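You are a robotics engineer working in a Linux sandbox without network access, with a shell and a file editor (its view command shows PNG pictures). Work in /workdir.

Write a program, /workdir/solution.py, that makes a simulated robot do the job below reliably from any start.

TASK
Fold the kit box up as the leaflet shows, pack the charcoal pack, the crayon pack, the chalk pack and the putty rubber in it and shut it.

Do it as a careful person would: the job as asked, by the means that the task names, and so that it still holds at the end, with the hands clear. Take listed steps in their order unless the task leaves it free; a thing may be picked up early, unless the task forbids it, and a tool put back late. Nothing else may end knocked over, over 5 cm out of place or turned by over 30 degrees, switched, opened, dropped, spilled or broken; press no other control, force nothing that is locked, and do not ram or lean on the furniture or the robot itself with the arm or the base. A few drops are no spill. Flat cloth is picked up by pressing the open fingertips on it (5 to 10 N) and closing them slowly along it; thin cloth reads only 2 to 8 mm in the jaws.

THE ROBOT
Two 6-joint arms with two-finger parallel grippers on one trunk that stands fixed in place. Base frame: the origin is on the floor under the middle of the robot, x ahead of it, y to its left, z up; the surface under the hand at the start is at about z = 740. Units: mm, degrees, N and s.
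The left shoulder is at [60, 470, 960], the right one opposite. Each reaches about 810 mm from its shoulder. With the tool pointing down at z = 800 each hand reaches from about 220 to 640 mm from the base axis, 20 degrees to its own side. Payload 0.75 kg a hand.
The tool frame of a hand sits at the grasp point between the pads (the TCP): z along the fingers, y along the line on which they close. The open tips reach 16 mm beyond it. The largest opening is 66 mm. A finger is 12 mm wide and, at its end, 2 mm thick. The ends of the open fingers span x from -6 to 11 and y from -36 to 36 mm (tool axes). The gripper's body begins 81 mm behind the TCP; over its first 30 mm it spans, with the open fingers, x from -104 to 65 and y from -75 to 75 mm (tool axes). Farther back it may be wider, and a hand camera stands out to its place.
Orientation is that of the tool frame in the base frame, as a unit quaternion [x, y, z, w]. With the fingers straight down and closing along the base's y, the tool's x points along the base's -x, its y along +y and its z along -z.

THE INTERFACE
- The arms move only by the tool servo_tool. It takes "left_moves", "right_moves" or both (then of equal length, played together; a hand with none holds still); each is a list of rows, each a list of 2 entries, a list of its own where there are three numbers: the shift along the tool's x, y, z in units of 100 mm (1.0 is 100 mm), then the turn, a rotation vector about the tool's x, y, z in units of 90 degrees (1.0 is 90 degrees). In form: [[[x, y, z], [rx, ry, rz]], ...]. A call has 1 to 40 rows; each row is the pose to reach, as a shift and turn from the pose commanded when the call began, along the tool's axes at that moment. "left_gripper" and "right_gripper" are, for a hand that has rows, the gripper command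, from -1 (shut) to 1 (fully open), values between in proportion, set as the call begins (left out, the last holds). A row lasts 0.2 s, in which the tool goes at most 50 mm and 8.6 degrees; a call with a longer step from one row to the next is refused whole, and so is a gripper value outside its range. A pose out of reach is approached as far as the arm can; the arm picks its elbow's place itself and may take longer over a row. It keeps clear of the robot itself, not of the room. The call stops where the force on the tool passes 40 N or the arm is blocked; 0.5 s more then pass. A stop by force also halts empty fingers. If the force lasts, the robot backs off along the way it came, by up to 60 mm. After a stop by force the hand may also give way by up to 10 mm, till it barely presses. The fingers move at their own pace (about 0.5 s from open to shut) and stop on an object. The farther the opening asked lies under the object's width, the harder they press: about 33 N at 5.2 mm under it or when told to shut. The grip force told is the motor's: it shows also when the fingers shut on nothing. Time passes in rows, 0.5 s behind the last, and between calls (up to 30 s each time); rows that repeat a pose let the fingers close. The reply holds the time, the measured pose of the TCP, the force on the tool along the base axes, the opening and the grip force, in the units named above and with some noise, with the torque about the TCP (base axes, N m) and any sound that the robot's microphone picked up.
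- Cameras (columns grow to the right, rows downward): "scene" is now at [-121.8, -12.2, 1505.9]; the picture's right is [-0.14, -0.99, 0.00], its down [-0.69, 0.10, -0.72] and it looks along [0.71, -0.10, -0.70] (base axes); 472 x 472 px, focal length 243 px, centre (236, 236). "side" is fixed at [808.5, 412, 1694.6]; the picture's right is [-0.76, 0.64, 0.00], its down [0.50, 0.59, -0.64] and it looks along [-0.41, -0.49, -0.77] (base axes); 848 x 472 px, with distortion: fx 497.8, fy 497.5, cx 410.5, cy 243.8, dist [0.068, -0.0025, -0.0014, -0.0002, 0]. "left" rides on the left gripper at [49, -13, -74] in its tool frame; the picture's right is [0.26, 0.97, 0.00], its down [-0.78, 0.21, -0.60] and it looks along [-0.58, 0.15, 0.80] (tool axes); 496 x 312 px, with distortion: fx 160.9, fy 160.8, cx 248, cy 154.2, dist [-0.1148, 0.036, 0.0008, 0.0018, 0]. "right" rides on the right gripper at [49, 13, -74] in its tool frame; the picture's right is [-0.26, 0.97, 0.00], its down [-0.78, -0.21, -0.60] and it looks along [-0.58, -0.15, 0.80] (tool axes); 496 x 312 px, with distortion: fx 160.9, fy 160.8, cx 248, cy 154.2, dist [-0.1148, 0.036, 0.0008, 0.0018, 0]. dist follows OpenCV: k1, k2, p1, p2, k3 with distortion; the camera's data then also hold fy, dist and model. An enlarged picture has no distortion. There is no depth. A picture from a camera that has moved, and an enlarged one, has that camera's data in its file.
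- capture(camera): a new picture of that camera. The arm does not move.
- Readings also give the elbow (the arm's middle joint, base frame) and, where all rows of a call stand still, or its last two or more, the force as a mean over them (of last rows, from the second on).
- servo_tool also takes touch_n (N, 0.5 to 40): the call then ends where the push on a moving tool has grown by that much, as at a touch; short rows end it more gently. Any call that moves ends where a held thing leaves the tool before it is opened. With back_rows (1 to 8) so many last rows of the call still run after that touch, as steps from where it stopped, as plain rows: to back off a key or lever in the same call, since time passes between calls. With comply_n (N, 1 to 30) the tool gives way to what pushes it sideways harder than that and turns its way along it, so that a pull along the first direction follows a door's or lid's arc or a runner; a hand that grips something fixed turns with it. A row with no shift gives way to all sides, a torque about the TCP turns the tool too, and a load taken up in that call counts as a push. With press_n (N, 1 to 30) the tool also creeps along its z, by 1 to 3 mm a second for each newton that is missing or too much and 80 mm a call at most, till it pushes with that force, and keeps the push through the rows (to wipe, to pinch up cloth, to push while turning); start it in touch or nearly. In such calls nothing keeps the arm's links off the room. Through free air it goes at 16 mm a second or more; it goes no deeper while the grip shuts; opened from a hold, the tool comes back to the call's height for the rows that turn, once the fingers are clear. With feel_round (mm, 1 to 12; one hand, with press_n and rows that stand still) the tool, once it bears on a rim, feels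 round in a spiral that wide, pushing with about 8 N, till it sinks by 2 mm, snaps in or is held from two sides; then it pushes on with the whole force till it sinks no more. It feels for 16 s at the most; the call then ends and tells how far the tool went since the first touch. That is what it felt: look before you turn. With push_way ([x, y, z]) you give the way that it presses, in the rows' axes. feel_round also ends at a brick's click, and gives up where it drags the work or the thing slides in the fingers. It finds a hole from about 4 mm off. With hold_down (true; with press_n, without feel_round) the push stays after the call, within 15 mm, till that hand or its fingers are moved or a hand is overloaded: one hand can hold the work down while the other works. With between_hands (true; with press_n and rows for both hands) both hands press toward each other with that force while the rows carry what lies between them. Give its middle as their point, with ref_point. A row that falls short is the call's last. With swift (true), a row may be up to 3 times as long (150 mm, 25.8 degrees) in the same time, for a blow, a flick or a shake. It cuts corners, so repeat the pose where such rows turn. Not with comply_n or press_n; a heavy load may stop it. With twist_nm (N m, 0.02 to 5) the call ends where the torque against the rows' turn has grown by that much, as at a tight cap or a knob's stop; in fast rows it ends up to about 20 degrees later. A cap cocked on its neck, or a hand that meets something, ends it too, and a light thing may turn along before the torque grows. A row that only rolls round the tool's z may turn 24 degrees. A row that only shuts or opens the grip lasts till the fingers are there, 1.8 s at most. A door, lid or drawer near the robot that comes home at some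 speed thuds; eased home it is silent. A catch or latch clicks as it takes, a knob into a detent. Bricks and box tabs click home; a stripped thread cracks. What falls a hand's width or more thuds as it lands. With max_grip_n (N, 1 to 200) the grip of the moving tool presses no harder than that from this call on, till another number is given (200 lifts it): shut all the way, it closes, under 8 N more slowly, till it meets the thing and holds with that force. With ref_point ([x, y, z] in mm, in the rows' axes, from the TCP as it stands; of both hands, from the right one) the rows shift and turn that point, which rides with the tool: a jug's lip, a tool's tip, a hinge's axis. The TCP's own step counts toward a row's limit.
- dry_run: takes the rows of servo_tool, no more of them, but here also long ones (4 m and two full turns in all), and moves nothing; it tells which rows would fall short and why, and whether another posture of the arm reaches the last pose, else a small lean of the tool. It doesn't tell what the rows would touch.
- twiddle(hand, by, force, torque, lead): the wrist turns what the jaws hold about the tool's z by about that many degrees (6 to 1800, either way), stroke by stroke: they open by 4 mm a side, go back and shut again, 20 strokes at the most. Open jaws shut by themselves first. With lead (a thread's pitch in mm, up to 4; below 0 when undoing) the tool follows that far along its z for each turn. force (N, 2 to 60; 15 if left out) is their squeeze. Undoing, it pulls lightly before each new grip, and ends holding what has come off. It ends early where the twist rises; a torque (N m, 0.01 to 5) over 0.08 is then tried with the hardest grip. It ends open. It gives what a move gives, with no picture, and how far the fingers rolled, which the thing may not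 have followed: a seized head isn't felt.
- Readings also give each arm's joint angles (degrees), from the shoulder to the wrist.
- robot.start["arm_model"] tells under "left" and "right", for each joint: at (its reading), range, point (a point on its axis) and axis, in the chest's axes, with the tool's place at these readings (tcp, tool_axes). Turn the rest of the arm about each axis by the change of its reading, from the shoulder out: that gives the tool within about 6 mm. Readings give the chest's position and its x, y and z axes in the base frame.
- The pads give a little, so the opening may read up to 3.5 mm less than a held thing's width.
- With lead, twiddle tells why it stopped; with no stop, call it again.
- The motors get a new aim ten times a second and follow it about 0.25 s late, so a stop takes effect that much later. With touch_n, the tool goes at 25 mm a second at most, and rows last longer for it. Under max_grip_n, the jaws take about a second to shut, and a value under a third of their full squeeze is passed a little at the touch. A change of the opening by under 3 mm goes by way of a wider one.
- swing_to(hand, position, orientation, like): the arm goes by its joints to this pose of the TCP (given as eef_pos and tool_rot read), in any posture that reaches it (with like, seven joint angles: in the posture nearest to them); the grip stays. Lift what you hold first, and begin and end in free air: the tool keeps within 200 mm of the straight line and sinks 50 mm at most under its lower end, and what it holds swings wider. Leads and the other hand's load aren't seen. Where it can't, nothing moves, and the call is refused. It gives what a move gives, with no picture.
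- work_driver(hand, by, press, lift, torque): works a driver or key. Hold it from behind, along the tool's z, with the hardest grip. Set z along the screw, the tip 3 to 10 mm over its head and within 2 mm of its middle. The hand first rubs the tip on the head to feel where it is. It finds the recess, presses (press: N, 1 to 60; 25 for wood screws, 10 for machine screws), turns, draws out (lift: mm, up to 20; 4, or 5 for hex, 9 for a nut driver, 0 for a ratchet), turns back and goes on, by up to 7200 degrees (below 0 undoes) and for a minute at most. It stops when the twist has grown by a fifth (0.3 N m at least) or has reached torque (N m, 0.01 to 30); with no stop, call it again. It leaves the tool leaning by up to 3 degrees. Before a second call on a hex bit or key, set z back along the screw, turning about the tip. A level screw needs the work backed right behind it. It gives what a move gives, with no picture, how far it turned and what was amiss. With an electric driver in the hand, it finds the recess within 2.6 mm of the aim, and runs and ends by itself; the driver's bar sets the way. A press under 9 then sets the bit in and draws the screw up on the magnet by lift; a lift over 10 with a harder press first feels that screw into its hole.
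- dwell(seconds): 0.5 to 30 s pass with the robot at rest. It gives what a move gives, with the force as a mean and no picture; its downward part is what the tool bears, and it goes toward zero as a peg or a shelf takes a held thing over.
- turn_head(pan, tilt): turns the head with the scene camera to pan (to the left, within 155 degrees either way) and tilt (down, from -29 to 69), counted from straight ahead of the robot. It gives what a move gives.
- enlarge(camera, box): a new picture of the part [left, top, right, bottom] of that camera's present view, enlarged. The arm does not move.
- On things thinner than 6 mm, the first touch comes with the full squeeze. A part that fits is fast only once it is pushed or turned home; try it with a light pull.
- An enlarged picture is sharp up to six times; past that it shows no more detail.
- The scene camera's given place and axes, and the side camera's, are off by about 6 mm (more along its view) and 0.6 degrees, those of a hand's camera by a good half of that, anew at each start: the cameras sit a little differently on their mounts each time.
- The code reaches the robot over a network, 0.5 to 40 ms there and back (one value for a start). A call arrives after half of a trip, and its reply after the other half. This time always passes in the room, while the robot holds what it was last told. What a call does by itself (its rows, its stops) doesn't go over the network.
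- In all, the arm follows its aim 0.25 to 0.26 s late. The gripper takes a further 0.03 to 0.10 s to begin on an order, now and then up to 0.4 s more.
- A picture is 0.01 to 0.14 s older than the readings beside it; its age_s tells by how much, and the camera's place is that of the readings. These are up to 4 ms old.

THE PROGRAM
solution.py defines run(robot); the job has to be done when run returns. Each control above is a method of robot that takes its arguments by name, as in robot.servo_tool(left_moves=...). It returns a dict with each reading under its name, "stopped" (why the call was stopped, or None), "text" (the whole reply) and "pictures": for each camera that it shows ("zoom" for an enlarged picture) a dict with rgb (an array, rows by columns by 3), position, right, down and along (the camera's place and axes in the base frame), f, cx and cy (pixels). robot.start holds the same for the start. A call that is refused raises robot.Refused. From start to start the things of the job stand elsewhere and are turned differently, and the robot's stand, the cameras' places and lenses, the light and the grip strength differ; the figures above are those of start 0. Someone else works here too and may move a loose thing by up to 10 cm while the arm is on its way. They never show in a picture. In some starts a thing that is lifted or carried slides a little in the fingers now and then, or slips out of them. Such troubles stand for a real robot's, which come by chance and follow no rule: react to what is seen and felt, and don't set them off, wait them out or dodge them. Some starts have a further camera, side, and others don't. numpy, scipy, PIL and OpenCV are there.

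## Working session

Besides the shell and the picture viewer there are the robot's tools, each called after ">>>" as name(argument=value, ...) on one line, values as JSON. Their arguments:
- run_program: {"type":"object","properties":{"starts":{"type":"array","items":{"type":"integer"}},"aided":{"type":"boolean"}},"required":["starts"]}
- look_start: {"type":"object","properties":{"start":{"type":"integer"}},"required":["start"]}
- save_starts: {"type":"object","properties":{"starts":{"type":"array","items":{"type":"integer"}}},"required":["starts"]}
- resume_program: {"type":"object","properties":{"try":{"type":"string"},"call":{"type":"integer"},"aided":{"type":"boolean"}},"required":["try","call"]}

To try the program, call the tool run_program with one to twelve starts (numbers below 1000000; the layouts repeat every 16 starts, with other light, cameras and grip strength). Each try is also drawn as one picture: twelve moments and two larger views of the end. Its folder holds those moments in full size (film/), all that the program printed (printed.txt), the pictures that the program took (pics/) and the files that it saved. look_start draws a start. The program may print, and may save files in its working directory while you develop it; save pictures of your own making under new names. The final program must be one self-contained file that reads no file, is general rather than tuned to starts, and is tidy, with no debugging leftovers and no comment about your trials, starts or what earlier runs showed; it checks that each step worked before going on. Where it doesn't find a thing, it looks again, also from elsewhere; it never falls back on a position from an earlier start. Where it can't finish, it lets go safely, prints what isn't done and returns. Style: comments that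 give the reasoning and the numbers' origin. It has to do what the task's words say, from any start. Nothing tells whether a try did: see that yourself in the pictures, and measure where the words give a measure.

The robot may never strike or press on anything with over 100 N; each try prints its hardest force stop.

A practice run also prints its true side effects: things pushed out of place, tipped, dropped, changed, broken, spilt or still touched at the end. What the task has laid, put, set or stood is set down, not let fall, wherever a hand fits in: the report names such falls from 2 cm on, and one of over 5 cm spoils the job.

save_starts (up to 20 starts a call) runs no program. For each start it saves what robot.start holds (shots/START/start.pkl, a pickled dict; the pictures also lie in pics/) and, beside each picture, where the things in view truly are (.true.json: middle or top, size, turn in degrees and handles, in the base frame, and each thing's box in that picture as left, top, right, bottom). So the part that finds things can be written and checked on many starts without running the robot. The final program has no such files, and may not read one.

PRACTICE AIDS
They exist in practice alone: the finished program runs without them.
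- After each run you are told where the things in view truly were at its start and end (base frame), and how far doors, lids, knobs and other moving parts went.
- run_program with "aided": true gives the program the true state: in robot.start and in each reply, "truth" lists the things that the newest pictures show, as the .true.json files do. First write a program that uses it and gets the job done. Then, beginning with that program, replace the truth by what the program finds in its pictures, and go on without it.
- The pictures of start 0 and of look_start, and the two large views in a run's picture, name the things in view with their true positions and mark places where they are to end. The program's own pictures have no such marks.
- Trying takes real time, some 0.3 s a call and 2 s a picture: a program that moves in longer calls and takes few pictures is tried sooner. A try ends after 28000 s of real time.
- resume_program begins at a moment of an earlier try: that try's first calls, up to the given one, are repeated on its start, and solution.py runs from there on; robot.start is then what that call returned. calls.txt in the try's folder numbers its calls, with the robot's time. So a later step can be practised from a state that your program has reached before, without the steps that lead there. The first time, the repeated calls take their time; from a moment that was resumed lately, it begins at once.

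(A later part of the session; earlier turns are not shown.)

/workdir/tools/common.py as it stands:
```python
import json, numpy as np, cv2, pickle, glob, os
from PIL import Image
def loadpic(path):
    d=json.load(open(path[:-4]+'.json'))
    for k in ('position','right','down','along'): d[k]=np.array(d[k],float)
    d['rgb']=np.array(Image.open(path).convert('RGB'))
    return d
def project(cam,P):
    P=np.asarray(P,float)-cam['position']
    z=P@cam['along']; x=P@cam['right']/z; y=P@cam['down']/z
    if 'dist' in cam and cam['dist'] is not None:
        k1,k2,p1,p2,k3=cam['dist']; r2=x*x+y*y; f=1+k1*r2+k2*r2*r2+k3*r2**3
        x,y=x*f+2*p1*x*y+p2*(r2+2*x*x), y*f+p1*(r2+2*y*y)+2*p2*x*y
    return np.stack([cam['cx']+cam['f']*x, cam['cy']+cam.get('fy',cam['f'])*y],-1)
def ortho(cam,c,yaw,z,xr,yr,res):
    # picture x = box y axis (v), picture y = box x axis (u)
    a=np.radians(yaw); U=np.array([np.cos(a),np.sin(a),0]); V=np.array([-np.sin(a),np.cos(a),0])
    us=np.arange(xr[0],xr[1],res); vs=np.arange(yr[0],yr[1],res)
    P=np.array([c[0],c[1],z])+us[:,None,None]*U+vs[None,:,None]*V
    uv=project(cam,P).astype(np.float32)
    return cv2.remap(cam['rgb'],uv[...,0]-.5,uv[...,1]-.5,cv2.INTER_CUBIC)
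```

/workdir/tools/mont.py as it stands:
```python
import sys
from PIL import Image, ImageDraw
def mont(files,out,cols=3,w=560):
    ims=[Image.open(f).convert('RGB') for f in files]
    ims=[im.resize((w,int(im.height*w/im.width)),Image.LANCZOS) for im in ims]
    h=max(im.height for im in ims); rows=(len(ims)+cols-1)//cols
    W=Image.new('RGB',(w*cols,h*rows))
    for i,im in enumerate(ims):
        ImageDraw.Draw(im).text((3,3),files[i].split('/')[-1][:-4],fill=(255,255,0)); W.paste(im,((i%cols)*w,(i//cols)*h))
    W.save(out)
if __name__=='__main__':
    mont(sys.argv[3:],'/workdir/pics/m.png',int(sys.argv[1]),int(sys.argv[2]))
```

```bash
cd /workdir; cat > tools/lib1.py <<'EOF'
import numpy as np, cv2, pickle, time
from scipy.spatial.transform import Rotation as Rot
np.set_printoptions(precision=1,suppress=True,linewidth=200)
def unit(v):
    v=np.asarray(v,float); return v/np.linalg.norm(v)
def frame(z,y):
    z=unit(z); y=np.asarray(y,float); y=unit(y-(y@z)*z)
    return np.column_stack([np.cross(y,z),y,z])
def rotv(v): return Rot.from_rotvec(v).as_matrix()
def logR(R): return Rot.from_matrix(R).as_rotvec()
def Rz(a): c,s=np.cos(a),np.sin(a); return np.array([[c,-s,0],[s,c,0],[0,0,1.]])
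def Ry(a): c,s=np.cos(a),np.sin(a); return np.array([[c,0,s],[0,1,0],[-s,0,c]])
def Rx(a): c,s=np.cos(a),np.sin(a); return np.array([[1,0,0],[0,c,-s],[0,s,c]])
def sind(a): return np.sin(np.radians(a))
def cosd(a): return np.cos(np.radians(a))
DOWN=frame([0,0,-1],[0,1,0]); UP=np.array([0,0,1.])
LIM=np.array([[-175,175],[-104,70],[2,178],[-175,175],[-105,126],[-175,175.]])
def ik(name,p,R):
    sg=1 if name=='right' else -1
    w=np.asarray(p,float)-199.7*R[:,2]-np.array([60,-470*sg,960.])
    a,bb=305.85,300.; d=np.linalg.norm(w); r=np.hypot(w[0],w[1])
    c=(d*d-a*a-bb*bb)/(2*a*bb)
    if abs(c)>1: return []
    th=np.arccos(c); q1=np.arctan2(w[1],w[0])
    up=np.arctan2(r,w[2])-np.arctan2(bb*np.sin(th),a+bb*np.cos(th))
    M=(Rz(q1)@Ry(up+th)).T@R; out=[]
    for s in (1,-1):
        q6=s*np.arccos(np.clip(M[2,2],-1,1)); q5=np.arctan2(s*M[1,2],s*M[0,2]); q7=np.arctan2(s*M[2,1],-s*M[2,0])
        q=np.degrees([sg*q1,up-0.19595,th+0.19595,sg*q5,q6,sg*q7])
        out.append((q,min(np.min(q-LIM[:,0]),np.min(LIM[:,1]-q),606-d)))
    return out
def chain(name,q):
    sg=1 if name=='right' else -1
    q=np.radians(q); A=Rz(sg*q[0]); s=np.array([60,-470*sg,960.])
    B=A@Ry(q[1]); e=s+B@np.array([59.55,0,300.])
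    C=B@Ry(q[2]); w=e+C[:,2]*300
    D=C@Rz(sg*q[3]); E=D@Ry(q[4]); R=E@Rz(sg*q[5])
    axes=np.array([sg*UP,A[:,1],A[:,1],sg*C[:,2],D[:,1],sg*R[:,2]])
    return w+199.7*R[:,2],R,axes,np.array([s,s,e,w,w,w])
def fk(name,q): return chain(name,q)[:2]
def iknear(name,p,R,q0):
    s=ik(name,p,R)
    if not s: raise ValueError(f'out of reach {name} {p}')
    return min(s,key=lambda a:np.abs(a[0]-q0).sum())[0]
def sagfric(name,q):
    p,R,ax,o=chain(name,q)
    def arm(i,P): return -np.cross(ax[i],P-o[i])[2]/1000
    e,w=o[2],o[3]; t=w+100*R[:,2]
    sag=np.array([0,0.32*arm(1,e)+1.23*arm(1,w)+1.46*arm(1,t),0.28*arm(2,w)+1.07*arm(2,t),4.3*arm(3,t),2.1*arm(4,t),0])
    return sag,np.array([.16,.28+1.7*abs(arm(1,t)),.42,.17,.28,.18])
KP=np.array([8,4.6,4.0,3,3,1.])   # N m per degree
def q6(h): return np.delete(h.q,2)

class Hand:
    def __init__(s,name): s.name=name; s.s=np.zeros(6); s.bias=np.zeros(6); s.g=66.
    def tip(s,k,w=None):
        w=s.g if w is None else w
        return np.array([2.5,k*w/2,16.])
class Bot:
    def __init__(s,robot):
        s.r=robot; s.h={n:Hand(n) for n in ('left','right')}; s.L=s.h['left']; s.R=s.h['right']
        s.n=0; s.take(robot.start)
        for h in s.h.values(): s.sync(h)
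    def sync(s,h):
        h.cp=h.p.copy(); h.cR=h.R.copy(); h.dp=h.p.copy(); h.dR=h.R.copy(); h.dq=iknear(h.name,h.p,h.R,q6(h)); h.s=np.zeros(6)
    def take(s,r):
        s.last=r
        if 'left_eef_pos' in r:
            s.t=r['t']
            for n,h in s.h.items():
                h.p=np.array(r[n+'_eef_pos'],float); h.R=Rot.from_quat(r[n+'_tool_rot']).as_matrix()
                h.F=np.array(r[n+'_ft_force'],float); h.w=r[n+'_width']; h.q=np.array(r[n+'_joint angles'])
            if 'sound' in r['text'] or 'click' in r['text'] or 'hear' in r['text']: print('SOUND',s.n,[l for l in r['text'].split('\n') if 'sound' in l or 'click' in l or 'hear' in l])
        return r
    def call(s,name,**kw):
        s.n+=1
        return s.take(getattr(s.r,name)(**kw))
    def swing(s,h,p,R):
        sol=[a for a in ik(h.name,p,R) if a[1]>0]
        q=min(sol,key=lambda a:abs(a[0][3]))[0]
        qc=q-sagfric(h.name,q)[0]; cp,cR=fk(h.name,qc)
        r=s.call('swing_to',hand=h.name,position=cp.tolist(),orientation=Rot.from_matrix(cR).as_quat().tolist(),like=np.insert(qc,2,0).tolist())
        h.cp,h.cR=cp,cR; h.dp=np.array(p,float); h.dR=R; h.dq=q; h.s=np.zeros(6)
        if r['stopped']: print('STOP swing',r['stopped']); s.sync(h)
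        return r
    def comp(s,h,P):
        """rows that make the reading follow the poses P"""
        out=[]
        for p,R in P:
            q=iknear(h.name,p,R,h.dq); d=q-h.dq
            h.s=np.clip(h.s+d/0.15,-1,1)
            sag,f=sagfric(h.name,q); out.append(fk(h.name,q-sag+h.s*f+h.bias))
            h.dq,h.dp,h.dR=q,np.array(p,float),R
        return out
    def rows(s,paths,grip=None,**kw):
        n=max(len(v) for v in paths.values())
        C={h:s.comp(h,P+[P[-1]]*(n-len(P))) for h,P in paths.items()}
        for i0 in range(0,n,40):
            a=dict(kw)
            for h,P in C.items():
                a[h.name+'_moves']=[[(h.cR.T@(p-h.cp)/100).tolist(),(logR(h.cR.T@R)/(np.pi/2)).tolist()] for p,R in P[i0:i0+40]]
                if grip and h in grip: h.g=grip[h]; a[h.name+'_gripper']=float(np.clip(grip[h]/33-1,-1,1))
            r=s.call('servo_tool',**a)
            for h,P in C.items(): h.cp,h.cR=P[i0:i0+40][-1]
            if r['stopped']:
                print('STOP',s.n,r['stopped'])
                for h in paths: s.sync(h)
                return r
        return r
    def line(s,h,way,step=18,turn=4.5):
        out=[]; p0,R0=h.dp,h.dR
        for p,R in way:
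            p=np.array(p,float); R=R0 if R is None else R
            w=logR(R0.T@R); n=int(max(1,np.ceil(max(np.linalg.norm(p-p0)/step,np.degrees(np.linalg.norm(w))/turn))))
            out+=[(p0+(p-p0)*k/n,R0@rotv(w*k/n)) for k in range(1,n+1)]
            p0,R0=p,R
        return out
    def go(s,h,p,R=None,step=18,grip=None,**kw):
        return s.rows({h:s.line(h,[(p,R)],step)},None if grip is None else {h:grip},**kw)
    def via(s,h,way,step=18,grip=None,**kw):
        return s.rows({h:s.line(h,way,step)},None if grip is None else {h:grip},**kw)
    def show(s,h,tag='',B=None,k=0):
        t=h.p+h.R@h.tip(k); e=t-(h.dp+h.dR@h.tip(k))
        print(f'[{s.n}] {tag} {h.name[0]} tip',t if B is None else B.inv(t),'err',e if B is None else B.M.T@e,'F',h.F if B is None else B.M.T@h.F,'w',h.w)
    def zoom(s,cam,P,half):
        c=s.r.start['pictures'][cam]; d=np.array(P,float)-c['position']; z=d@c['along']
        u=c['cx']+c['f']*(d@c['right'])/z; v=c['cy']+c['f']*(d@c['down'])/z; k=c['f']*half/z
        H,W=c['rgb'].shape[:2]
        return s.call('enlarge',camera=cam,box=[int(max(0,u-k*W/H)),int(max(0,v-k)),int(min(W,u+k*W/H)),int(min(H,v+k))])
class Box:
    def __init__(s,c,yaw):
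        s.c=np.array([c[0],c[1],740.]); s.M=Rz(np.radians(yaw))
    def P(s,u,v,z=0): return s.c+s.M@np.array([u,v,z],float)
    def D(s,u,v,z=0): return s.M@np.array([u,v,z],float)
    def inv(s,p): return s.M.T@(np.asarray(p)-s.c)
def truth(b,cam='scene'):
    r=b.call('capture',camera=cam); return {t['name']:t for t in r['truth']}
def angles(T): return {k[8:]:round(t['now']) for k,t in T.items() if 'now' in t and abs(t['now'])>0.6}, T.get('kit box',{}).get('centre'), T.get('kit box',{}).get('yaw'), T.get('kit box',{}).get('tilt')
def lower(b,h,press=3.,B=None,k=0):
    """down in steps till the tip stays behind by press mm"""
    e0=None
    for i in range(20):
        z=h.p[2]; b.go(h,h.dp-[0,0,2]); e=h.p[2]-h.dp[2]
        if i>0 and e>press and z-h.p[2]<0.7: break
    b.show(h,'low',B,k)
EOF
cat > tools/e4.py <<'EOF'
def run(robot):
    b=Bot(robot); L,R=b.L,b.R
    T={t['name']:t for t in robot.start['truth']}; B=Box(T['kit box']['centre'],T['kit box']['yaw'])
    RR=frame(B.D(0,-0.9,-1),B.D(-1,0,0))
    b.swing(L,[380,350,900],DOWN)
    P=B.P(0,-125,0)-RR@R.tip(0)
    b.swing(R,P+80*UP,RR); b.go(R,P+12*UP); b.show(R,'',B); lower(b,R,10,B)
    first=True
    for tilt,u in ((60,0),(35,20),(12,-20)):
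        RL=frame(B.D(0,sind(tilt),-cosd(tilt)),B.D(0,-1,0)); k=1
        at=lambda v,z: B.P(u,v,z)-RL@L.tip(k)
        print('tilt',tilt,ik('left',at(-225,0),RL)[0])
        b.swing(L,at(-235,60),RL)
        b.go(L,at(-228,8)); b.show(L,'',B,k); lower(b,L,2,B,k)
        z=B.inv(L.dp+RL@L.tip(k))[2]
        for v in (-218,-212,-206,-200,-194):
            b.go(L,at(v,z),step=3); b.show(L,'in',B,k)
        print(angles(truth(b,'left')))
        for i in range(1,5):
            b.go(L,at(-194+i,z+4*i),step=2); b.show(L,'up',B,k)
        print(angles(truth(b,'left')))
        b.go(L,at(-230,40)); T=truth(b,'left'); print(angles(T))
EOF
cat tools/lib1.py tools/e4.py > solution.py
```

```text
(no output)
```

>>> run_program(starts=[4], aided=true)

```text
start 4: the program crashed; ended at 2 s after 1 calls; force stops 0; side effects: none; picture: runs/007_start4/film.png
truly, at the start (base frame, mm): kit box middle [412.0, 35.0, 741.0], turned -165.0 degrees; charcoal pack middle [512.0, 430.0, 749.0], turned -65.0 degrees; kit box inside top [413.0, 33.0, 743.0], turned -165.0 degrees; crayon pack middle [650.0, 365.0, 748.0], turned 138.0 degrees; chalk pack middle [631.0, -557.0, 750.0], turned 45.0 degrees; putty rubber middle [500.0, -499.0, 749.0], turned 42.0 degrees; kit box front wall middle [378.0, 158.0, 741.0], turned to -0.0 degrees (shut 90.0, open 0.0); kit box wall top middle [370.0, 187.0, 741.0], turned to -0.0 degrees (shut 90.0, open 0.0); kit box right lid wing middle [371.0, -241.0, 741.0], turned to 0.0 degrees (shut 90.0, open 0.0); kit box right back ear middle [328.0, -121.0, 741.0], turned to 0.0 degrees (shut 90.0, open 0.0); kit box inner wall middle [362.0, 215.0, 741.0], turned to 0.0 degrees (shut 90.0, open 0.0); kit box lid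 middle [479.0, -207.0, 741.0], turned to 0.0 degrees (shut 90.0, open 0.0); kit box left front ear middle [497.0, 190.0, 741.0], turned to -0.0 degrees (shut 90.0, open 0.0); kit box back wall middle [447.0, -89.0, 741.0], turned to -0.0 degrees (shut 90.0, open 0.0); kit box right front ear middle [260.0, 125.0, 741.0], turned to -0.0 degrees (shut 90.0, open 0.0); kit box left side middle [531.0, 68.0, 741.0], turned to 0.0 degrees (shut 90.0, open 0.0)
truly, at the end (base frame, mm): kit box middle [412.0, 35.0, 741.0], turned -165.0 degrees; charcoal pack middle [512.0, 430.0, 749.0], turned -65.0 degrees; kit box inside top [413.0, 33.0, 743.0], turned -165.0 degrees; crayon pack middle [650.0, 365.0, 748.0], turned 138.0 degrees; chalk pack middle [631.0, -557.0, 750.0], turned 45.0 degrees; putty rubber middle [500.0, -499.0, 749.0], turned 42.0 degrees; kit box inner wall middle [362.0, 215.0, 741.0], turned to 0.0 degrees (shut 90.0, open 0.0); kit box wall top middle [370.0, 187.0, 741.0], turned to -0.0 degrees (shut 90.0, open 0.0); kit box right lid wing middle [371.0, -241.0, 741.0], turned to 0.0 degrees (shut 90.0, open 0.0); kit box right back ear middle [328.0, -121.0, 741.0], turned to 0.0 degrees (shut 90.0, open 0.0); kit box front wall middle [378.0, 158.0, 741.0], turned to -0.0 degrees (shut 90.0, open 0.0); kit box left front ear middle [497.0, 190.0, 741.0], turned to -0.0 degrees (shut 90.0, open 0.0); kit box lid middle [479.0, -207.0, 741.0], turned to 0.0 degrees (shut 90.0, open 0.0); kit box back wall middle [447.0, -89.0, 741.0], turned to -0.0 degrees (shut 90.0, open 0.0); kit box right front ear middle [260.0, 125.0, 741.0], turned to -0.0 degrees (shut 90.0, open 0.0); kit box lid flap middle [511.0, -322.0, 741.0], turned to 0.0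 degrees (shut 90.0, open 0.0)
truly, parts that move: kit box front wall turns from 90 (shut) to 0 (open) degrees: -0 at the start, -0 to -0 on the way, -0 at the end; kit box wall top turns from 90 (shut) to 0 (open) degrees: -0 at the start, -0 to -0 on the way, -0 at the end; kit box right lid wing turns from 90 (shut) to 0 (open) degrees: 0 at the start, 0 to 0 on the way, 0 at the end; kit box right back ear turns from 90 (shut) to 0 (open) degrees: 0 at the start, 0 to 0 on the way, 0 at the end; kit box inner wall turns from 90 (shut) to 0 (open) degrees: 0 at the start, 0 to 0 on the way, 0 at the end; kit box lid turns from 90 (shut) to 0 (open) degrees: 0 at the start, 0 to 0 on the way, 0 at the end; kit box left front ear turns from 90 (shut) to 0 (open) degrees: -0 at the start, -0 to -0 on the way, -0 at the end; kit box back wall turns from 90 (shut) to 0 (open) degrees: -0 at the start, -0 to -0 on the way, -0 at the end
Traceback (most recent call last):
  File "solution.py", line 152, in run
    b.swing(R,P+80*UP,RR); b.go(R,P+12*UP); b.show(R,'',B); lower(b,R,10,B)
    ~~~~~~~^^^^^^^^^^^^^^
  File "solution.py", line 80, in swing
    q=min(sol,key=lambda a:abs(a[0][3]))[0]
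      ~~~^^^^^^^^^^^^^^^^^^^^^^^^^^^^^^^
ValueError: min() iterable argument is empty
```

```bash
cd /workdir; cat > tools/mock.py <<'EOF'
"""kinematic stand-in for the robot: catches crashes, reach and row-limit errors before a real try"""
import sys, pickle, json, glob, runpy, numpy as np
from scipy.spatial.transform import Rotation as Rot
ns={}; exec(open('/workdir/tools/lib1.py').read(),ns)
class Refused(Exception): pass
class Mock:
    Refused=Refused
    def __init__(s,n):
        s.start=pickle.load(open(f'/workdir/shots/{n}/start.pkl','rb')); T={}
        for f in glob.glob(f'/workdir/shots/{n}/pics/*.true.json'):
            for t in json.load(open(f))['things']: T[t['name']]=t
        s.start['truth']=list(T.values()); s.t=0; s.st={}
        for h in ('left','right'):
            s.st[h]=dict(p=np.array(s.start[h+'_eef_pos']),R=Rot.from_quat(s.start[h+'_tool_rot']).as_matrix(),w=66.,q=np.delete(s.start[h+'_joint angles'],2))
            s.st[h]['qm']=s.st[h]['q'].copy()
    def upd(s,h):
        a=s.st[h]; a['q']=ns['iknear'](h,a['p'],a['R'],a['q'])
        L=ns['LIM']
        if (a['q']<L[:,0]).any() or (a['q']>L[:,1]).any(): print('!! joint limit',h,a['q'])
        sag,f=ns['sagfric'](h,a['q']); a['qm']=np.clip(a['qm'],a['q']+sag-f,a['q']+sag+f)
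    def reply(s):
        r=dict(s.start); r['t']=s.t; r['text']=''
        for h,a in s.st.items():
            p,R=ns['fk'](h,a['qm']); low=min((p+R@np.array([2.5,k*a['w']/2,16]))[2] for k in (-1,1)); d=max(0,740-low)
            r[h+'_eef_pos']=(p+[0,0,d]).tolist(); r[h+'_tool_rot']=Rot.from_matrix(R).as_quat().tolist(); r[h+'_width']=a['w']
            r[h+'_ft_force']=[0,0,d]; r[h+'_joint angles']=np.insert(a['qm'],2,0).tolist()
        return r
    def swing_to(s,hand,position,orientation,like=None):
        a=s.st[hand]; a['p']=np.array(position); a['R']=Rot.from_quat(orientation).as_matrix()
        if like is not None: a['q']=np.delete(like,2)
        s.upd(hand); s.t+=2; return s.reply()
    def servo_tool(s,**kw):
        for h,a in s.st.items():
            if h+'_moves' not in kw: continue
            p0,R0=a['p'],a['R']; assert 1<=len(kw[h+'_moves'])<=40
            for t,w in kw[h+'_moves']:
                p=p0+R0@np.array(t)*100; R=R0@Rot.from_rotvec(np.array(w)*np.pi/2).as_matrix()
                if np.linalg.norm(p-a['p'])>50 or np.degrees(Rot.from_matrix(a['R'].T@R).magnitude())>8.6: raise Refused('row too long')
                a['p'],a['R']=p,R; s.upd(h)
            if h+'_gripper' in kw: a['w']=(kw[h+'_gripper']+1)*33
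            n=len(kw[h+'_moves'])
        s.t+=.5+.2*n; return s.reply()
    def capture(s,camera): return s.reply()
    def enlarge(s,camera,box): return s.reply()
    def dwell(s,seconds): return s.reply()
    def turn_head(s,pan,tilt): return s.reply()
if __name__=='__main__':
    m=Mock(int(sys.argv[1])); runpy.run_path('/workdir/solution.py')['run'](m); print('mock ok, t=',m.t)
EOF
sed -i 's/RR=frame(B.D(0,-0.9,-1),B.D(-1,0,0))/RR=frame(B.D(-0.6,-0.8,-1),B.D(-1,0.5,0)); RR=frame(RR[:,2],np.cross(RR[:,2],UP))/' tools/e4.py; cat tools/lib1.py tools/e4.py > solution.py; python3 tools/mock.py 4 | grep -v '^\[' | cut -c1-200
```

```text
tilt 60 (array([ 11.8,  34.4, 138.2, 112.6,  56.9, -82.1]), np.float64(35.6019493857902))
({}, [412.0, 35.0, 741.0], -165.0, 0)
({}, [412.0, 35.0, 741.0], -165.0, 0)
({}, [412.0, 35.0, 741.0], -165.0, 0)
tilt 35 (array([ 27.1,  22.7, 135.3,  96.7,  25.4, -49.6]), np.float64(42.65216972936594))
({}, [412.0, 35.0, 741.0], -165.0, 0)
({}, [412.0, 35.0, 741.0], -165.0, 0)
({}, [412.0, 35.0, 741.0], -165.0, 0)
tilt 12 (array([ 32.6,  27.5, 115.8,  16.9,  28.8,  33.3]), np.float64(42.463358043934555))
({}, [412.0, 35.0, 741.0], -165.0, 0)
({}, [412.0, 35.0, 741.0], -165.0, 0)
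({}, [412.0, 35.0, 741.0], -165.0, 0)
mock ok, t= 67.30000000000001
```

>>> run_program(starts=[4], aided=true)

```text
start 4: the program crashed; ended at 12 s after 14 calls; force stops 0; side effects: kit box is still touched; kit box front is still touched; picture: runs/008_start4/film.png
truly, at the start (base frame, mm): kit box middle [412.0, 35.0, 741.0], turned -165.0 degrees; charcoal pack middle [512.0, 430.0, 749.0], turned -65.0 degrees; kit box inside top [413.0, 33.0, 743.0], turned -165.0 degrees; crayon pack middle [650.0, 365.0, 748.0], turned 138.0 degrees; chalk pack middle [631.0, -557.0, 750.0], turned 45.0 degrees; putty rubber middle [500.0, -499.0, 749.0], turned 42.0 degrees; kit box front wall middle [378.0, 158.0, 741.0], turned to -0.0 degrees (shut 90.0, open 0.0); kit box wall top middle [370.0, 187.0, 741.0], turned to -0.0 degrees (shut 90.0, open 0.0); kit box right lid wing middle [371.0, -241.0, 741.0], turned to 0.0 degrees (shut 90.0, open 0.0); kit box right back ear middle [328.0, -121.0, 741.0], turned to 0.0 degrees (shut 90.0, open 0.0); kit box inner wall middle [362.0, 215.0, 741.0], turned to 0.0 degrees (shut 90.0, open 0.0); kit box lid middle [479.0, -207.0, 741.0], turned to 0.0 degrees (shut 90.0, open 0.0); kit box left front ear middle [497.0, 190.0, 741.0], turned to -0.0 degrees (shut 90.0, open 0.0); kit box back wall middle [447.0, -89.0, 741.0], turned to -0.0 degrees (shut 90.0, open 0.0); kit box right front ear middle [260.0, 125.0, 741.0], turned to -0.0 degrees (shut 90.0, open 0.0); kit box left side middle [531.0, 68.0, 741.0], turned to 0.0 degrees (shut 90.0, open 0.0)
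truly, at the end (base frame, mm): kit box middle [412.0, 35.0, 741.0], turned -165.0 degrees; charcoal pack middle [512.0, 430.0, 749.0], turned -65.0 degrees; kit box inside top [413.0, 33.0, 743.0], turned -165.0 degrees; crayon pack middle [650.0, 365.0, 748.0], turned 138.0 degrees; chalk pack middle [631.0, -557.0, 750.0], turned 45.0 degrees; putty rubber middle [500.0, -499.0, 749.0], turned 42.0 degrees; kit box front wall middle [378.0, 158.0, 741.0], turned to 0.0 degrees (shut 90.0, open 0.0); kit box wall top middle [370.0, 187.0, 741.0], turned to -0.0 degrees (shut 90.0, open 0.0); kit box inner wall middle [362.0, 215.0, 741.0], turned to -0.0 degrees (shut 90.0, open 0.0); kit box left front ear middle [497.0, 190.0, 741.0], turned to 0.0 degrees (shut 90.0, open 0.0); kit box right front ear middle [260.0, 125.0, 741.0], turned to 0.0 degrees (shut 90.0, open 0.0); kit box left side middle [531.0, 68.0, 741.0], turned to 0.0 degrees (shut 90.0, open 0.0); kit box right side middle [294.0, 2.0, 741.0], turned to 0.0 degrees (shut 90.0, open 0.0); kit box back wall middle [447.0, -89.0, 741.0], turned to -0.0 degrees (shut 90.0, open 0.0); kit box left back ear middle [565.0, -55.0, 741.0], turned to 0.0 degrees (shut 90.0, open 0.0); kit box right back ear middle [328.0, -121.0, 742.0], turned to -0.0 degrees (shut 90.0, open 0.0)
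truly, parts that move: kit box front wall turns from 90 (shut) to 0 (open) degrees: -0 at the start, -0 to -0 on the way, 0 at the end; kit box wall top turns from 90 (shut) to 0 (open) degrees: -0 at the start, -0 to -0 on the way, -0 at the end; kit box right lid wing turns from 90 (shut) to 0 (open) degrees: 0 at the start, 0 to 0 on the way, 0 at the end; kit box right back ear turns from 90 (shut) to 0 (open) degrees: 0 at the start, 0 to 0 on the way, -0 at the end; kit box inner wall turns from 90 (shut) to 0 (open) degrees: 0 at the start, 0 to 0 on the way, -0 at the end; kit box lid turns from 90 (shut) to 0 (open) degrees: 0 at the start, 0 to 0 on the way, 0 at the end; kit box left front ear turns from 90 (shut) to 0 (open) degrees: -0 at the start, -0 to -0 on the way, 0 at the end; kit box back wall turns from 90 (shut) to 0 (open) degrees: -0 at the start, -0 to -0 on the way, -0 at the end
[3]  r tip [  -0.6 -123.9   11.5] err [-0.6  1.1 -0.5] F [10.2  9.8  4.7] w 65.9
[13] low r tip [  -4.7 -129.     4.2] err [-4.7 -4.  12.2] F [9.2 8.  9. ] w 65.9
tilt 60 (array([ 11.8,  34.4, 138.2, 112.6,  56.9, -82.1]), np.float64(35.6019493857902))
Traceback (most recent call last):
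  File "solution.py", line 158, in run
    b.swing(L,at(-235,60),RL)
    ~~~~~~~^^^^^^^^^^^^^^^^^^
  File "solution.py", line 82, in swing
    r=s.call('swing_to',hand=h.name,position=cp.tolist(),orientation=Rot.from_matrix(cR).as_quat().tolist(),like=np.insert(qc,2,0).tolist())
  File "solution.py", line 77, in call
    return s.take(getattr(s.r,name)(**kw))
                  ~~~~~~~~~~~~~~~~~^^^^^^
Refused: it found no way there; nothing moved
```

```bash
cd /workdir; cat > /tmp/a.py <<'EOF'
import sys; sys.path.insert(0,'tools')
from common import *
def top(cam,z,res=3.):
    xs=np.arange(1000,-100,-res); ys=np.arange(900,-900,-res)
    P=np.stack([xs[:,None]+0*ys[None,:],0*xs[:,None]+ys[None,:],np.full((len(xs),len(ys)),z)],-1)
    uv=project(cam,P).astype(np.float32); im=cv2.remap(cam['rgb'],uv[...,0],uv[...,1],cv2.INTER_LINEAR)
    im=(255*(im/255.)**.6).astype(np.uint8)
    for x in range(0,1000,200): im[int((1000-x)/res),::3]=255; cv2.putText(im,str(x),(0,int((1000-x)/res)),0,.4,(255,255,0))
    for y in range(-800,900,200): im[::3,int((900-y)/res)]=255
    return im
rows=[]
for s in (0,1,12,14):
    a=loadpic(f'shots/{s}/pics/000_scene.png'); c=loadpic(f'shots/{s}/pics/000_side.png')
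    rows.append(np.hstack([top(a,833),top(c,833),top(c,740)]))
Image.fromarray(np.vstack(rows)).save('pics/o.png')
EOF
python3 /tmp/a.py
```

```text
(no output)
```

View /workdir/pics/o.png

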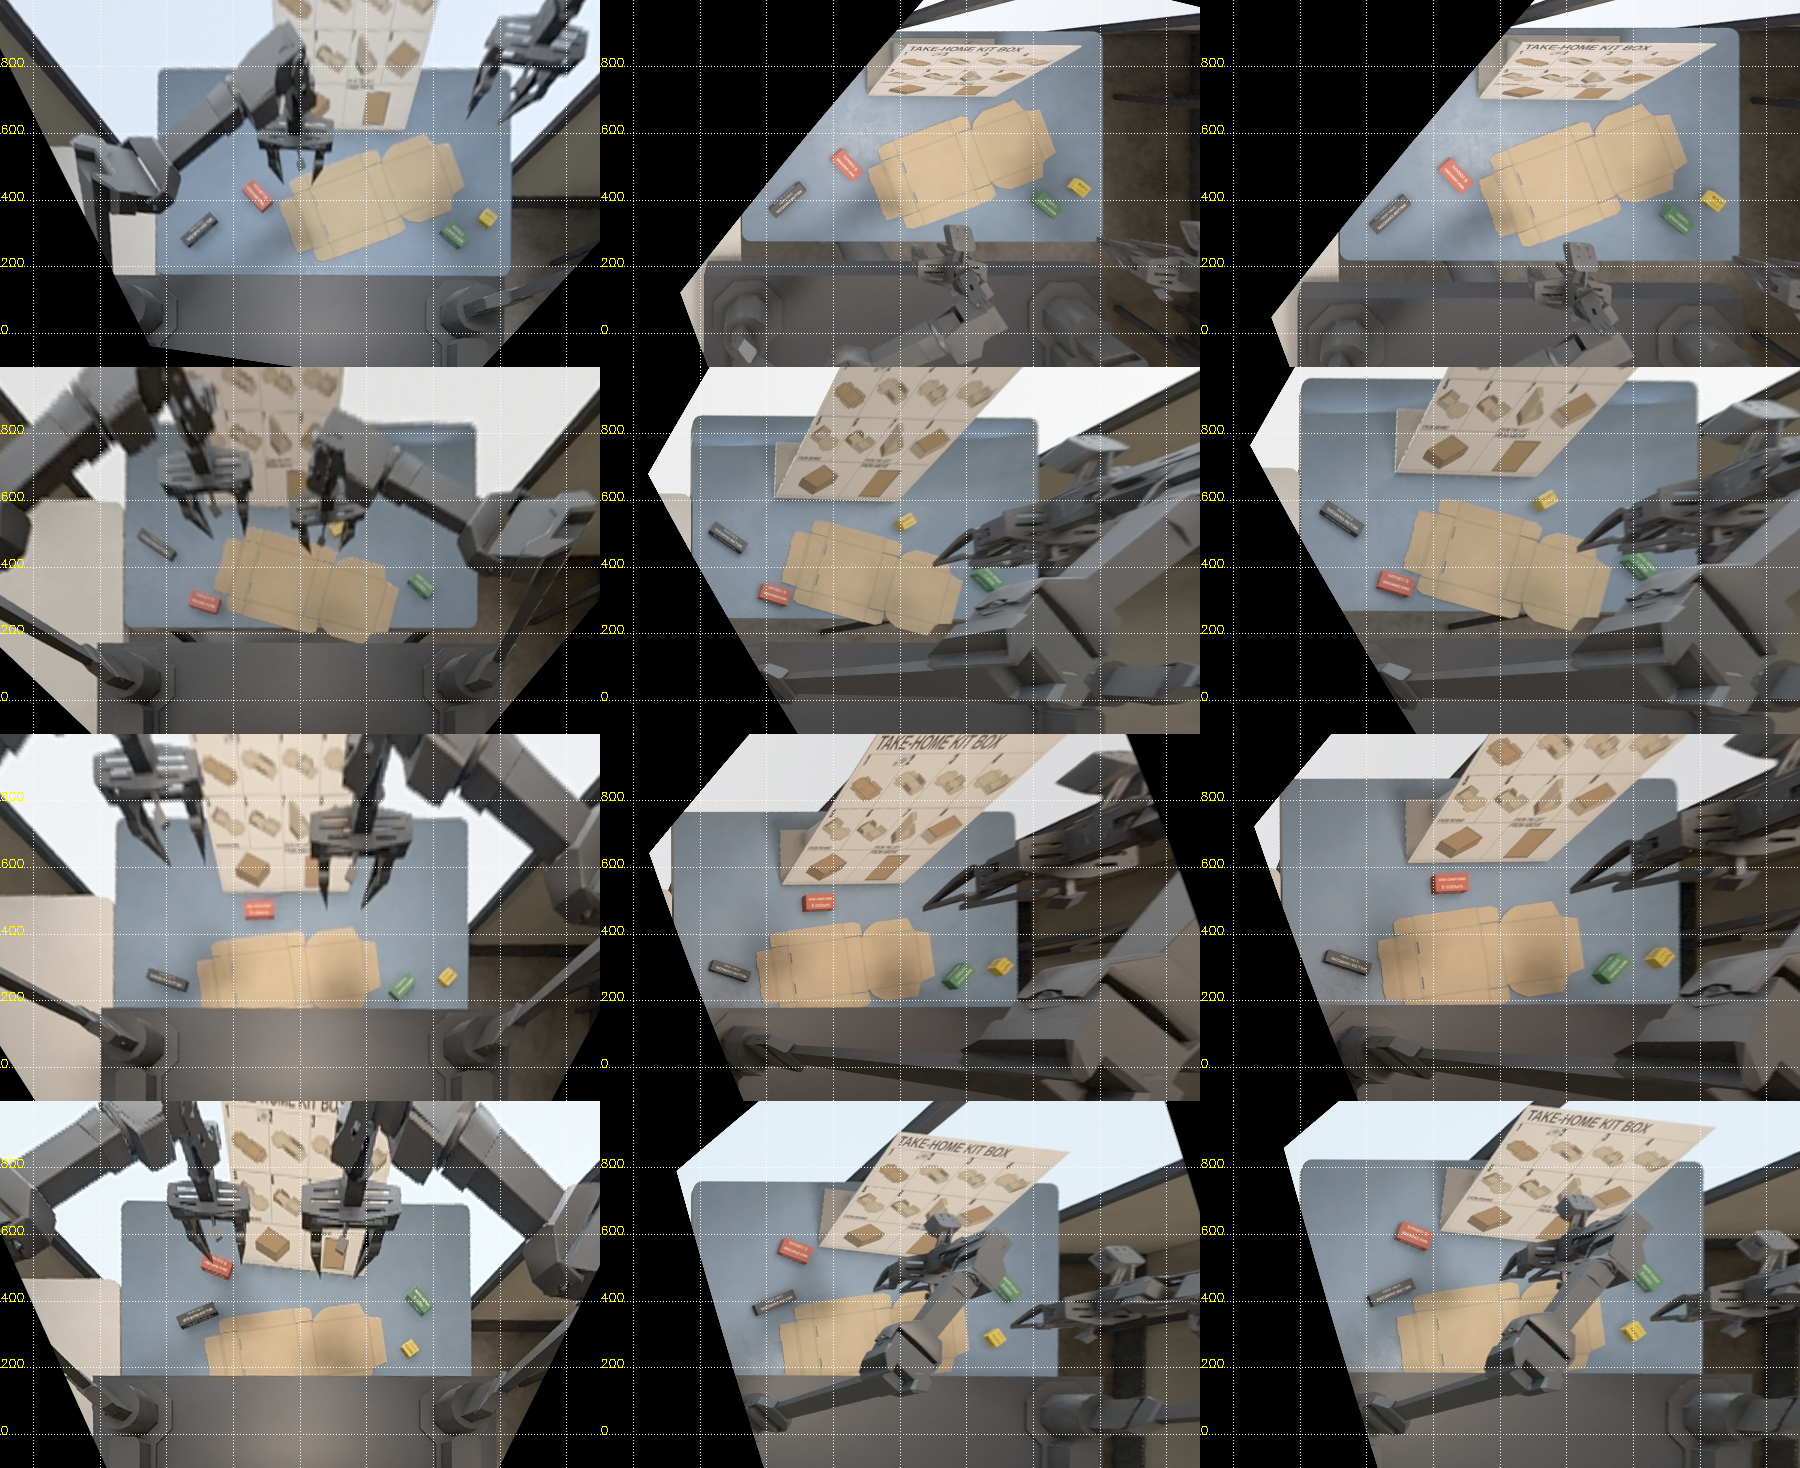

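```bash
cd /workdir; python3 - <<'EOF'
s=open('tools/lib1.py').read()
s=s.replace("    def comp(s,h,P):","""    def jline(s,h,p,R):
        q=iknear(h.name,p,R,h.dq); q0=h.dq
        for n in range(1,200):
            P=[fk(h.name,q0+(q-q0)*k/n) for k in range(n+1)]
            if all(np.linalg.norm(a[0]-c[0])<24 and np.degrees(np.linalg.norm(logR(a[1].T@c[1])))<5.5 for a,c in zip(P,P[1:])): return P[1:]
    def jgo(s,h,p,R,grip=None): return s.rows({h:s.jline(h,p,R)},None if grip is None else {h:grip})
    def comp(s,h,P):""")
s=s.replace("            for h,P in C.items(): h.cp,h.cR=P[i0:i0+40][-1]\n","""            for h,P in C.items(): h.cp,h.cR=P[i0:i0+40][-1]
            extra=[l for l in r['text'].split('\\n') if not l.startswith(('t:','left_','right_','chest','head','stops so')) and 'joints allow' not in l]
            if any(extra): print('TEXT',s.n,extra)
""")
open('tools/lib1.py','w').write(s)
EOF
sed -i 's/b.swing(L,at(-235,60),RL)/b.jgo(L,at(-235,60),RL)/' tools/e4.py; cat tools/lib1.py tools/e4.py > solution.py; python3 tools/mock.py 4 | tail -1
```

```text
mock ok, t= 69.2
```

>>> run_program(starts=[4], aided=true)

```text
start 4: the program ran to its end; ended at 75 s after 81 calls; force stops 2, the hardest at 44 N; side effects: none; picture: runs/009_start4/film.png
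truly, at the start (base frame, mm): kit box middle [412.0, 35.0, 741.0], turned -165.0 degrees; charcoal pack middle [512.0, 430.0, 749.0], turned -65.0 degrees; kit box inside top [413.0, 33.0, 743.0], turned -165.0 degrees; crayon pack middle [650.0, 365.0, 748.0], turned 138.0 degrees; chalk pack middle [631.0, -557.0, 750.0], turned 45.0 degrees; putty rubber middle [500.0, -499.0, 749.0], turned 42.0 degrees; kit box front wall middle [378.0, 158.0, 741.0], turned to -0.0 degrees (shut 90.0, open 0.0); kit box wall top middle [370.0, 187.0, 741.0], turned to -0.0 degrees (shut 90.0, open 0.0); kit box right lid wing middle [371.0, -241.0, 741.0], turned to 0.0 degrees (shut 90.0, open 0.0); kit box right back ear middle [328.0, -121.0, 741.0], turned to 0.0 degrees (shut 90.0, open 0.0); kit box inner wall middle [362.0, 215.0, 741.0], turned to 0.0 degrees (shut 90.0, open 0.0); kit box lid middle [479.0, -207.0, 741.0], turned to 0.0 degrees (shut 90.0, open 0.0); kit box left front ear middle [497.0, 190.0, 741.0], turned to -0.0 degrees (shut 90.0, open 0.0); kit box back wall middle [447.0, -89.0, 741.0], turned to -0.0 degrees (shut 90.0, open 0.0); kit box right front ear middle [260.0, 125.0, 741.0], turned to -0.0 degrees (shut 90.0, open 0.0); kit box left side middle [531.0, 68.0, 741.0], turned to 0.0 degrees (shut 90.0, open 0.0)
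truly, at the end (base frame, mm): kit box middle [428.0, 14.0, 742.0], turned -161.0 degrees; charcoal pack middle [512.0, 430.0, 749.0], turned -65.0 degrees; kit box inside top [429.0, 13.0, 743.0], turned -161.0 degrees; crayon pack middle [650.0, 365.0, 748.0], turned 138.0 degrees; chalk pack middle [631.0, -557.0, 750.0], turned 45.0 degrees; putty rubber middle [500.0, -499.0, 749.0], turned 42.0 degrees; kit box front wall middle [387.0, 136.0, 742.0], turned to 0.0 degrees (shut 90.0, open 0.0); kit box wall top middle [377.0, 164.0, 742.0], turned to 0.1 degrees (shut 90.0, open 0.0); kit box inner wall middle [368.0, 192.0, 742.0], turned to -0.0 degrees (shut 90.0, open 0.0); kit box left front ear middle [504.0, 175.0, 742.0], turned to 0.0 degrees (shut 90.0, open 0.0); kit box right front ear middle [271.0, 96.0, 742.0], turned to 0.0 degrees (shut 90.0, open 0.0); kit box left side middle [545.0, 54.0, 742.0], turned to 0.0 degrees (shut 90.0, open 0.0); kit box right side middle [311.0, -25.0, 742.0], turned to 0.0 degrees (shut 90.0, open 0.0); kit box back wall middle [469.0, -107.0, 742.0], turned to -0.0 degrees (shut 90.0, open 0.0); kit box left back ear middle [586.0, -67.0, 742.0], turned to -0.0 degrees (shut 90.0, open 0.0); kit box right back ear middle [353.0, -146.0, 742.0], turned to 0.0 degrees (shut 90.0, open 0.0)
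truly, parts that move: kit box front wall turns from 90 (shut) to 0 (open) degrees: -0 at the start, -0 to -0 on the way, 0 at the end; kit box wall top turns from 90 (shut) to 0 (open) degrees: -0 at the start, -0 to 0.1 on the way, 0.1 at the end; kit box right lid wing turns from 90 (shut) to 0 (open) degrees: 0 at the start, 0 to 0 on the way, 0 at the end; kit box right back ear turns from 90 (shut) to 0 (open) degrees: 0 at the start, 0 to 0 on the way, 0 at the end; kit box inner wall turns from 90 (shut) to 0 (open) degrees: 0 at the start, 0 to 0 on the way, -0 at the end; kit box lid turns from 90 (shut) to 0 (open) degrees: 0 at the start, 0 to 0 on the way, 0 at the end; kit box left front ear turns from 90 (shut) to 0 (open) degrees: -0 at the start, -0 to -0 on the way, 0 at the end; kit box back wall turns from 90 (shut) to 0 (open) degrees: -0 at the start, -0 to -0 on the way, -0 at the end
  12.4] err [-2.9  0.4  4.4] F [ 3.6 -5.8  4.4] w 65.8
[45] low l tip [  18.3 -225.5   -2.5] err [-1.7  2.5  5.5] F [ 7.7 -7.6 12. ] w 65.8
TEXT 46 ['stopped in row 4 (left hand): the force on the tool passed its limit at 44 N (the readings are from after the stop); the commanded pose is now the measured one']
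STOP 46 stopped in row 4 (left hand): the force on the tool passed its limit at 44 N (the readings are from after the stop); the commanded pose is now the measured one
[46] in l tip [  18.3 -225.3   -2.5] err [0. 0. 0.] F [ 1.4 -5.7 11.3] w 65.7
[47] in l tip [  15.6 -212.1   -2.6] err [-4.6 -0.2  5.5] F [  5.9 -15.   14.9] w 65.8
[48] in l tip [  14.6 -209.7   -2.6] err [-5.6 -3.9  5.4] F [  8.8 -23.7  21.8] w 65.8
[49] in l tip [  12.5 -203.2   -2.5] err [-7.6 -3.3  5.6] F [  6.1 -12.3   5.2] w 65.8
[50] in l tip [  12.  -196.7   -2.5] err [-8.2 -2.9  5.6] F [  4.7 -15.6  12. ] w 65.8
({}, [427.0, 17.0, 741.0], -161.0, 0)
[52] up l tip [  16.5 -190.    -0.1] err [-3.7  2.8  4. ] F [-0.7 -0.2 -4.5] w 65.8
[53] up l tip [  16.8 -189.1    4.3] err [-3.4  2.7  4.3] F [-1.1 -2.  -4.7] w 65.8
[54] up l tip [  17.5 -188.     7.9] err [-2.7  2.9  4. ] F [ 0.9 -1.7 -5.3] w 65.8
[55] up l tip [  17.4 -186.9   11.8] err [-2.8  2.9  3.9] F [ 0.1 -2.8 -4.8] w 65.8
({}, [428.0, 14.0, 742.0], -161.0, 0)
({}, [428.0, 14.0, 742.0], -161.0, 0)
tilt 12 (array([ 32.6,  27.5, 115.8,  16.9,  28.8,  33.3]), np.float64(42.463358043934555))
[60]  l tip [ -23.8 -224.8   14.4] err [-3.8  3.2  6.4] F [ 3.  -4.4  2.7] w 65.8
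[68] low l tip [ -24.9 -222.7   -0.3] err [-4.9  5.3  7.7] F [ 2.6 -4.3  9. ] w 65.8
[69] in l tip [ -25.3 -222.5   -0.5] err [-5.3 -4.5  7.5] F [  8.3 -19.9  17.3] w 65.8
[70] in l tip [ -25.9 -216.8   -0.6] err [-5.9 -4.8  7.4] F [  6.9 -18.2  15.4] w 65.8
[71] in l tip [ -26.5 -210.3   -0.6] err [-6.5 -4.3  7.4] F [  6.4 -17.8  12.7] w 65.8
[72] in l tip [ -26.9 -204.2   -0.8] err [-6.9 -4.2  7.2] F [  6.7 -17.4  13.8] w 65.8
[73] in l tip [ -27.  -196.9   -0.6] err [-7.  -2.9  7.4] F [  4.6 -14.6   9.6] w 65.8
({}, [428.0, 14.0, 742.0], -161.0, 0)
[75] up l tip [ -22.9 -189.6    1.2] err [-2.9  3.4  5.2] F [ 1.4 -1.3 -4.9] w 65.8
[76] up l tip [ -23.7 -188.9    5. ] err [-3.7  3.1  5. ] F [ 0.2 -1.1 -6.3] w 65.8
[77] up l tip [ -23.  -188.     8.8] err [-3.   3.   4.8] F [ 0.5 -1.9 -6.2] w 65.8
[78] up l tip [ -23.1 -187.5   12.6] err [-3.1  2.5  4.6] F [ 0.7 -2.4 -5.5] w 65.8
({}, [428.0, 14.0, 742.0], -161.0, 0)
({}, [428.0, 14.0, 742.0], -161.0, 0)
```

```bash
cd /workdir; head -24 runs/009_start4/printed.txt | cut -c1-260; python3 tools/mont.py 3 496 $(ls runs/009_start4/pics/*.png | grep -v 000_ | head -6) $(ls runs/009_start4/film/*.* | sed -n '4p;6p;8p')
```

```text
[3]  r tip [  -0.4 -123.8   11.3] err [-0.4  1.2 -0.7] F [9.  9.  5.7] w 65.9
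[13] low r tip [  -5.  -128.7    4.3] err [-5.  -3.7 12.3] F [9.2 8.4 8.8] w 65.9
tilt 60 (array([ 11.8,  34.4, 138.2, 112.6,  56.9, -82.1]), np.float64(35.6019493857902))
[15]  l tip [   0.6 -228.5    7.9] err [ 0.6 -0.5 -0.1] F [ 3.3 -2.7  5.8] w 65.8
[22] low l tip [  -0.2 -227.1   -3.7] err [-0.2  0.9  2.3] F [ 5.1 -8.8 14.2] w 64.9
[23] in l tip [  -2.7 -223.8   -4.6] err [-2.7 -5.8  1.4] F [  8.9 -22.8  20.8] w 64.0
TEXT 24 ['stopped in row 2 (left hand): the force on the tool passed its limit at 40 N (the readings are from after the stop); the commanded pose is now the measured one']
STOP 24 stopped in row 2 (left hand): the force on the tool passed its limit at 40 N (the readings are from after the stop); the commanded pose is now the measured one
[24] in l tip [  -4.3 -219.4   -3.4] err [0. 0. 0.] F [0.1 0.4 2.1] w 65.4
[25] in l tip [  -4.  -207.9   -3.4] err [-4.5 -2.2  2.6] F [ 3.9 -8.7  7.1] w 66.1
[26] in l tip [  -3.1 -200.8   -3.2] err [-3.7 -1.1  2.8] F [ 3.4 -5.2  5.5] w 66.1
[27] in l tip [  -3.5 -193.5   -2.4] err [-4.   0.2  3.6] F [ 3.9 -4.8  6.8] w 65.9
({}, [427.0, 18.0, 742.0], -161.0, 0)
[29] up l tip [  -3.8 -190.9    1.2] err [-4.3  1.8  3.2] F [-5.3  1.7 -9.1] w 65.8
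[30] up l tip [  -0.8 -191.5    3.6] err [-1.3  0.1  1.6] F [-4.4  1.9 -8.5] w 65.8
[31] up l tip [  -0.7 -190.2    8.3] err [-1.3  0.5  2.3] F [-4.2  1.8 -8.7] w 65.8
[32] up l tip [  -0.3 -189.3   11.5] err [-0.9  0.4  1.5] F [-4.3  1.7 -8.3] w 65.8
({}, [427.0, 17.0, 741.0], -161.0, 0)
({}, [427.0, 17.0, 741.0], -161.0, 0)
tilt 35 (array([ 27.1,  22.7, 135.3,  96.7,  25.4, -49.6]), np.float64(42.65216972936594))
[37]  l tip [  17.1 -227.6   12.4] err [-2.9  0.4  4.4] F [ 3.6 -5.8  4.4] w 65.8
[45] low l tip [  18.3 -225.5   -2.5] err [-1.7  2.5  5.5] F [ 7.7 -7.6 12. ] w 65.8
TEXT 46 ['stopped in row 4 (left hand): the force on the tool passed its limit at 44 N (the readings are from after the stop); the commanded pose is now the measured one']
STOP 46 stopped in row 4 (left hand): the force on the tool passed its limit at 44 N (the readings are from after the stop); the commanded pose is now the measured one
```

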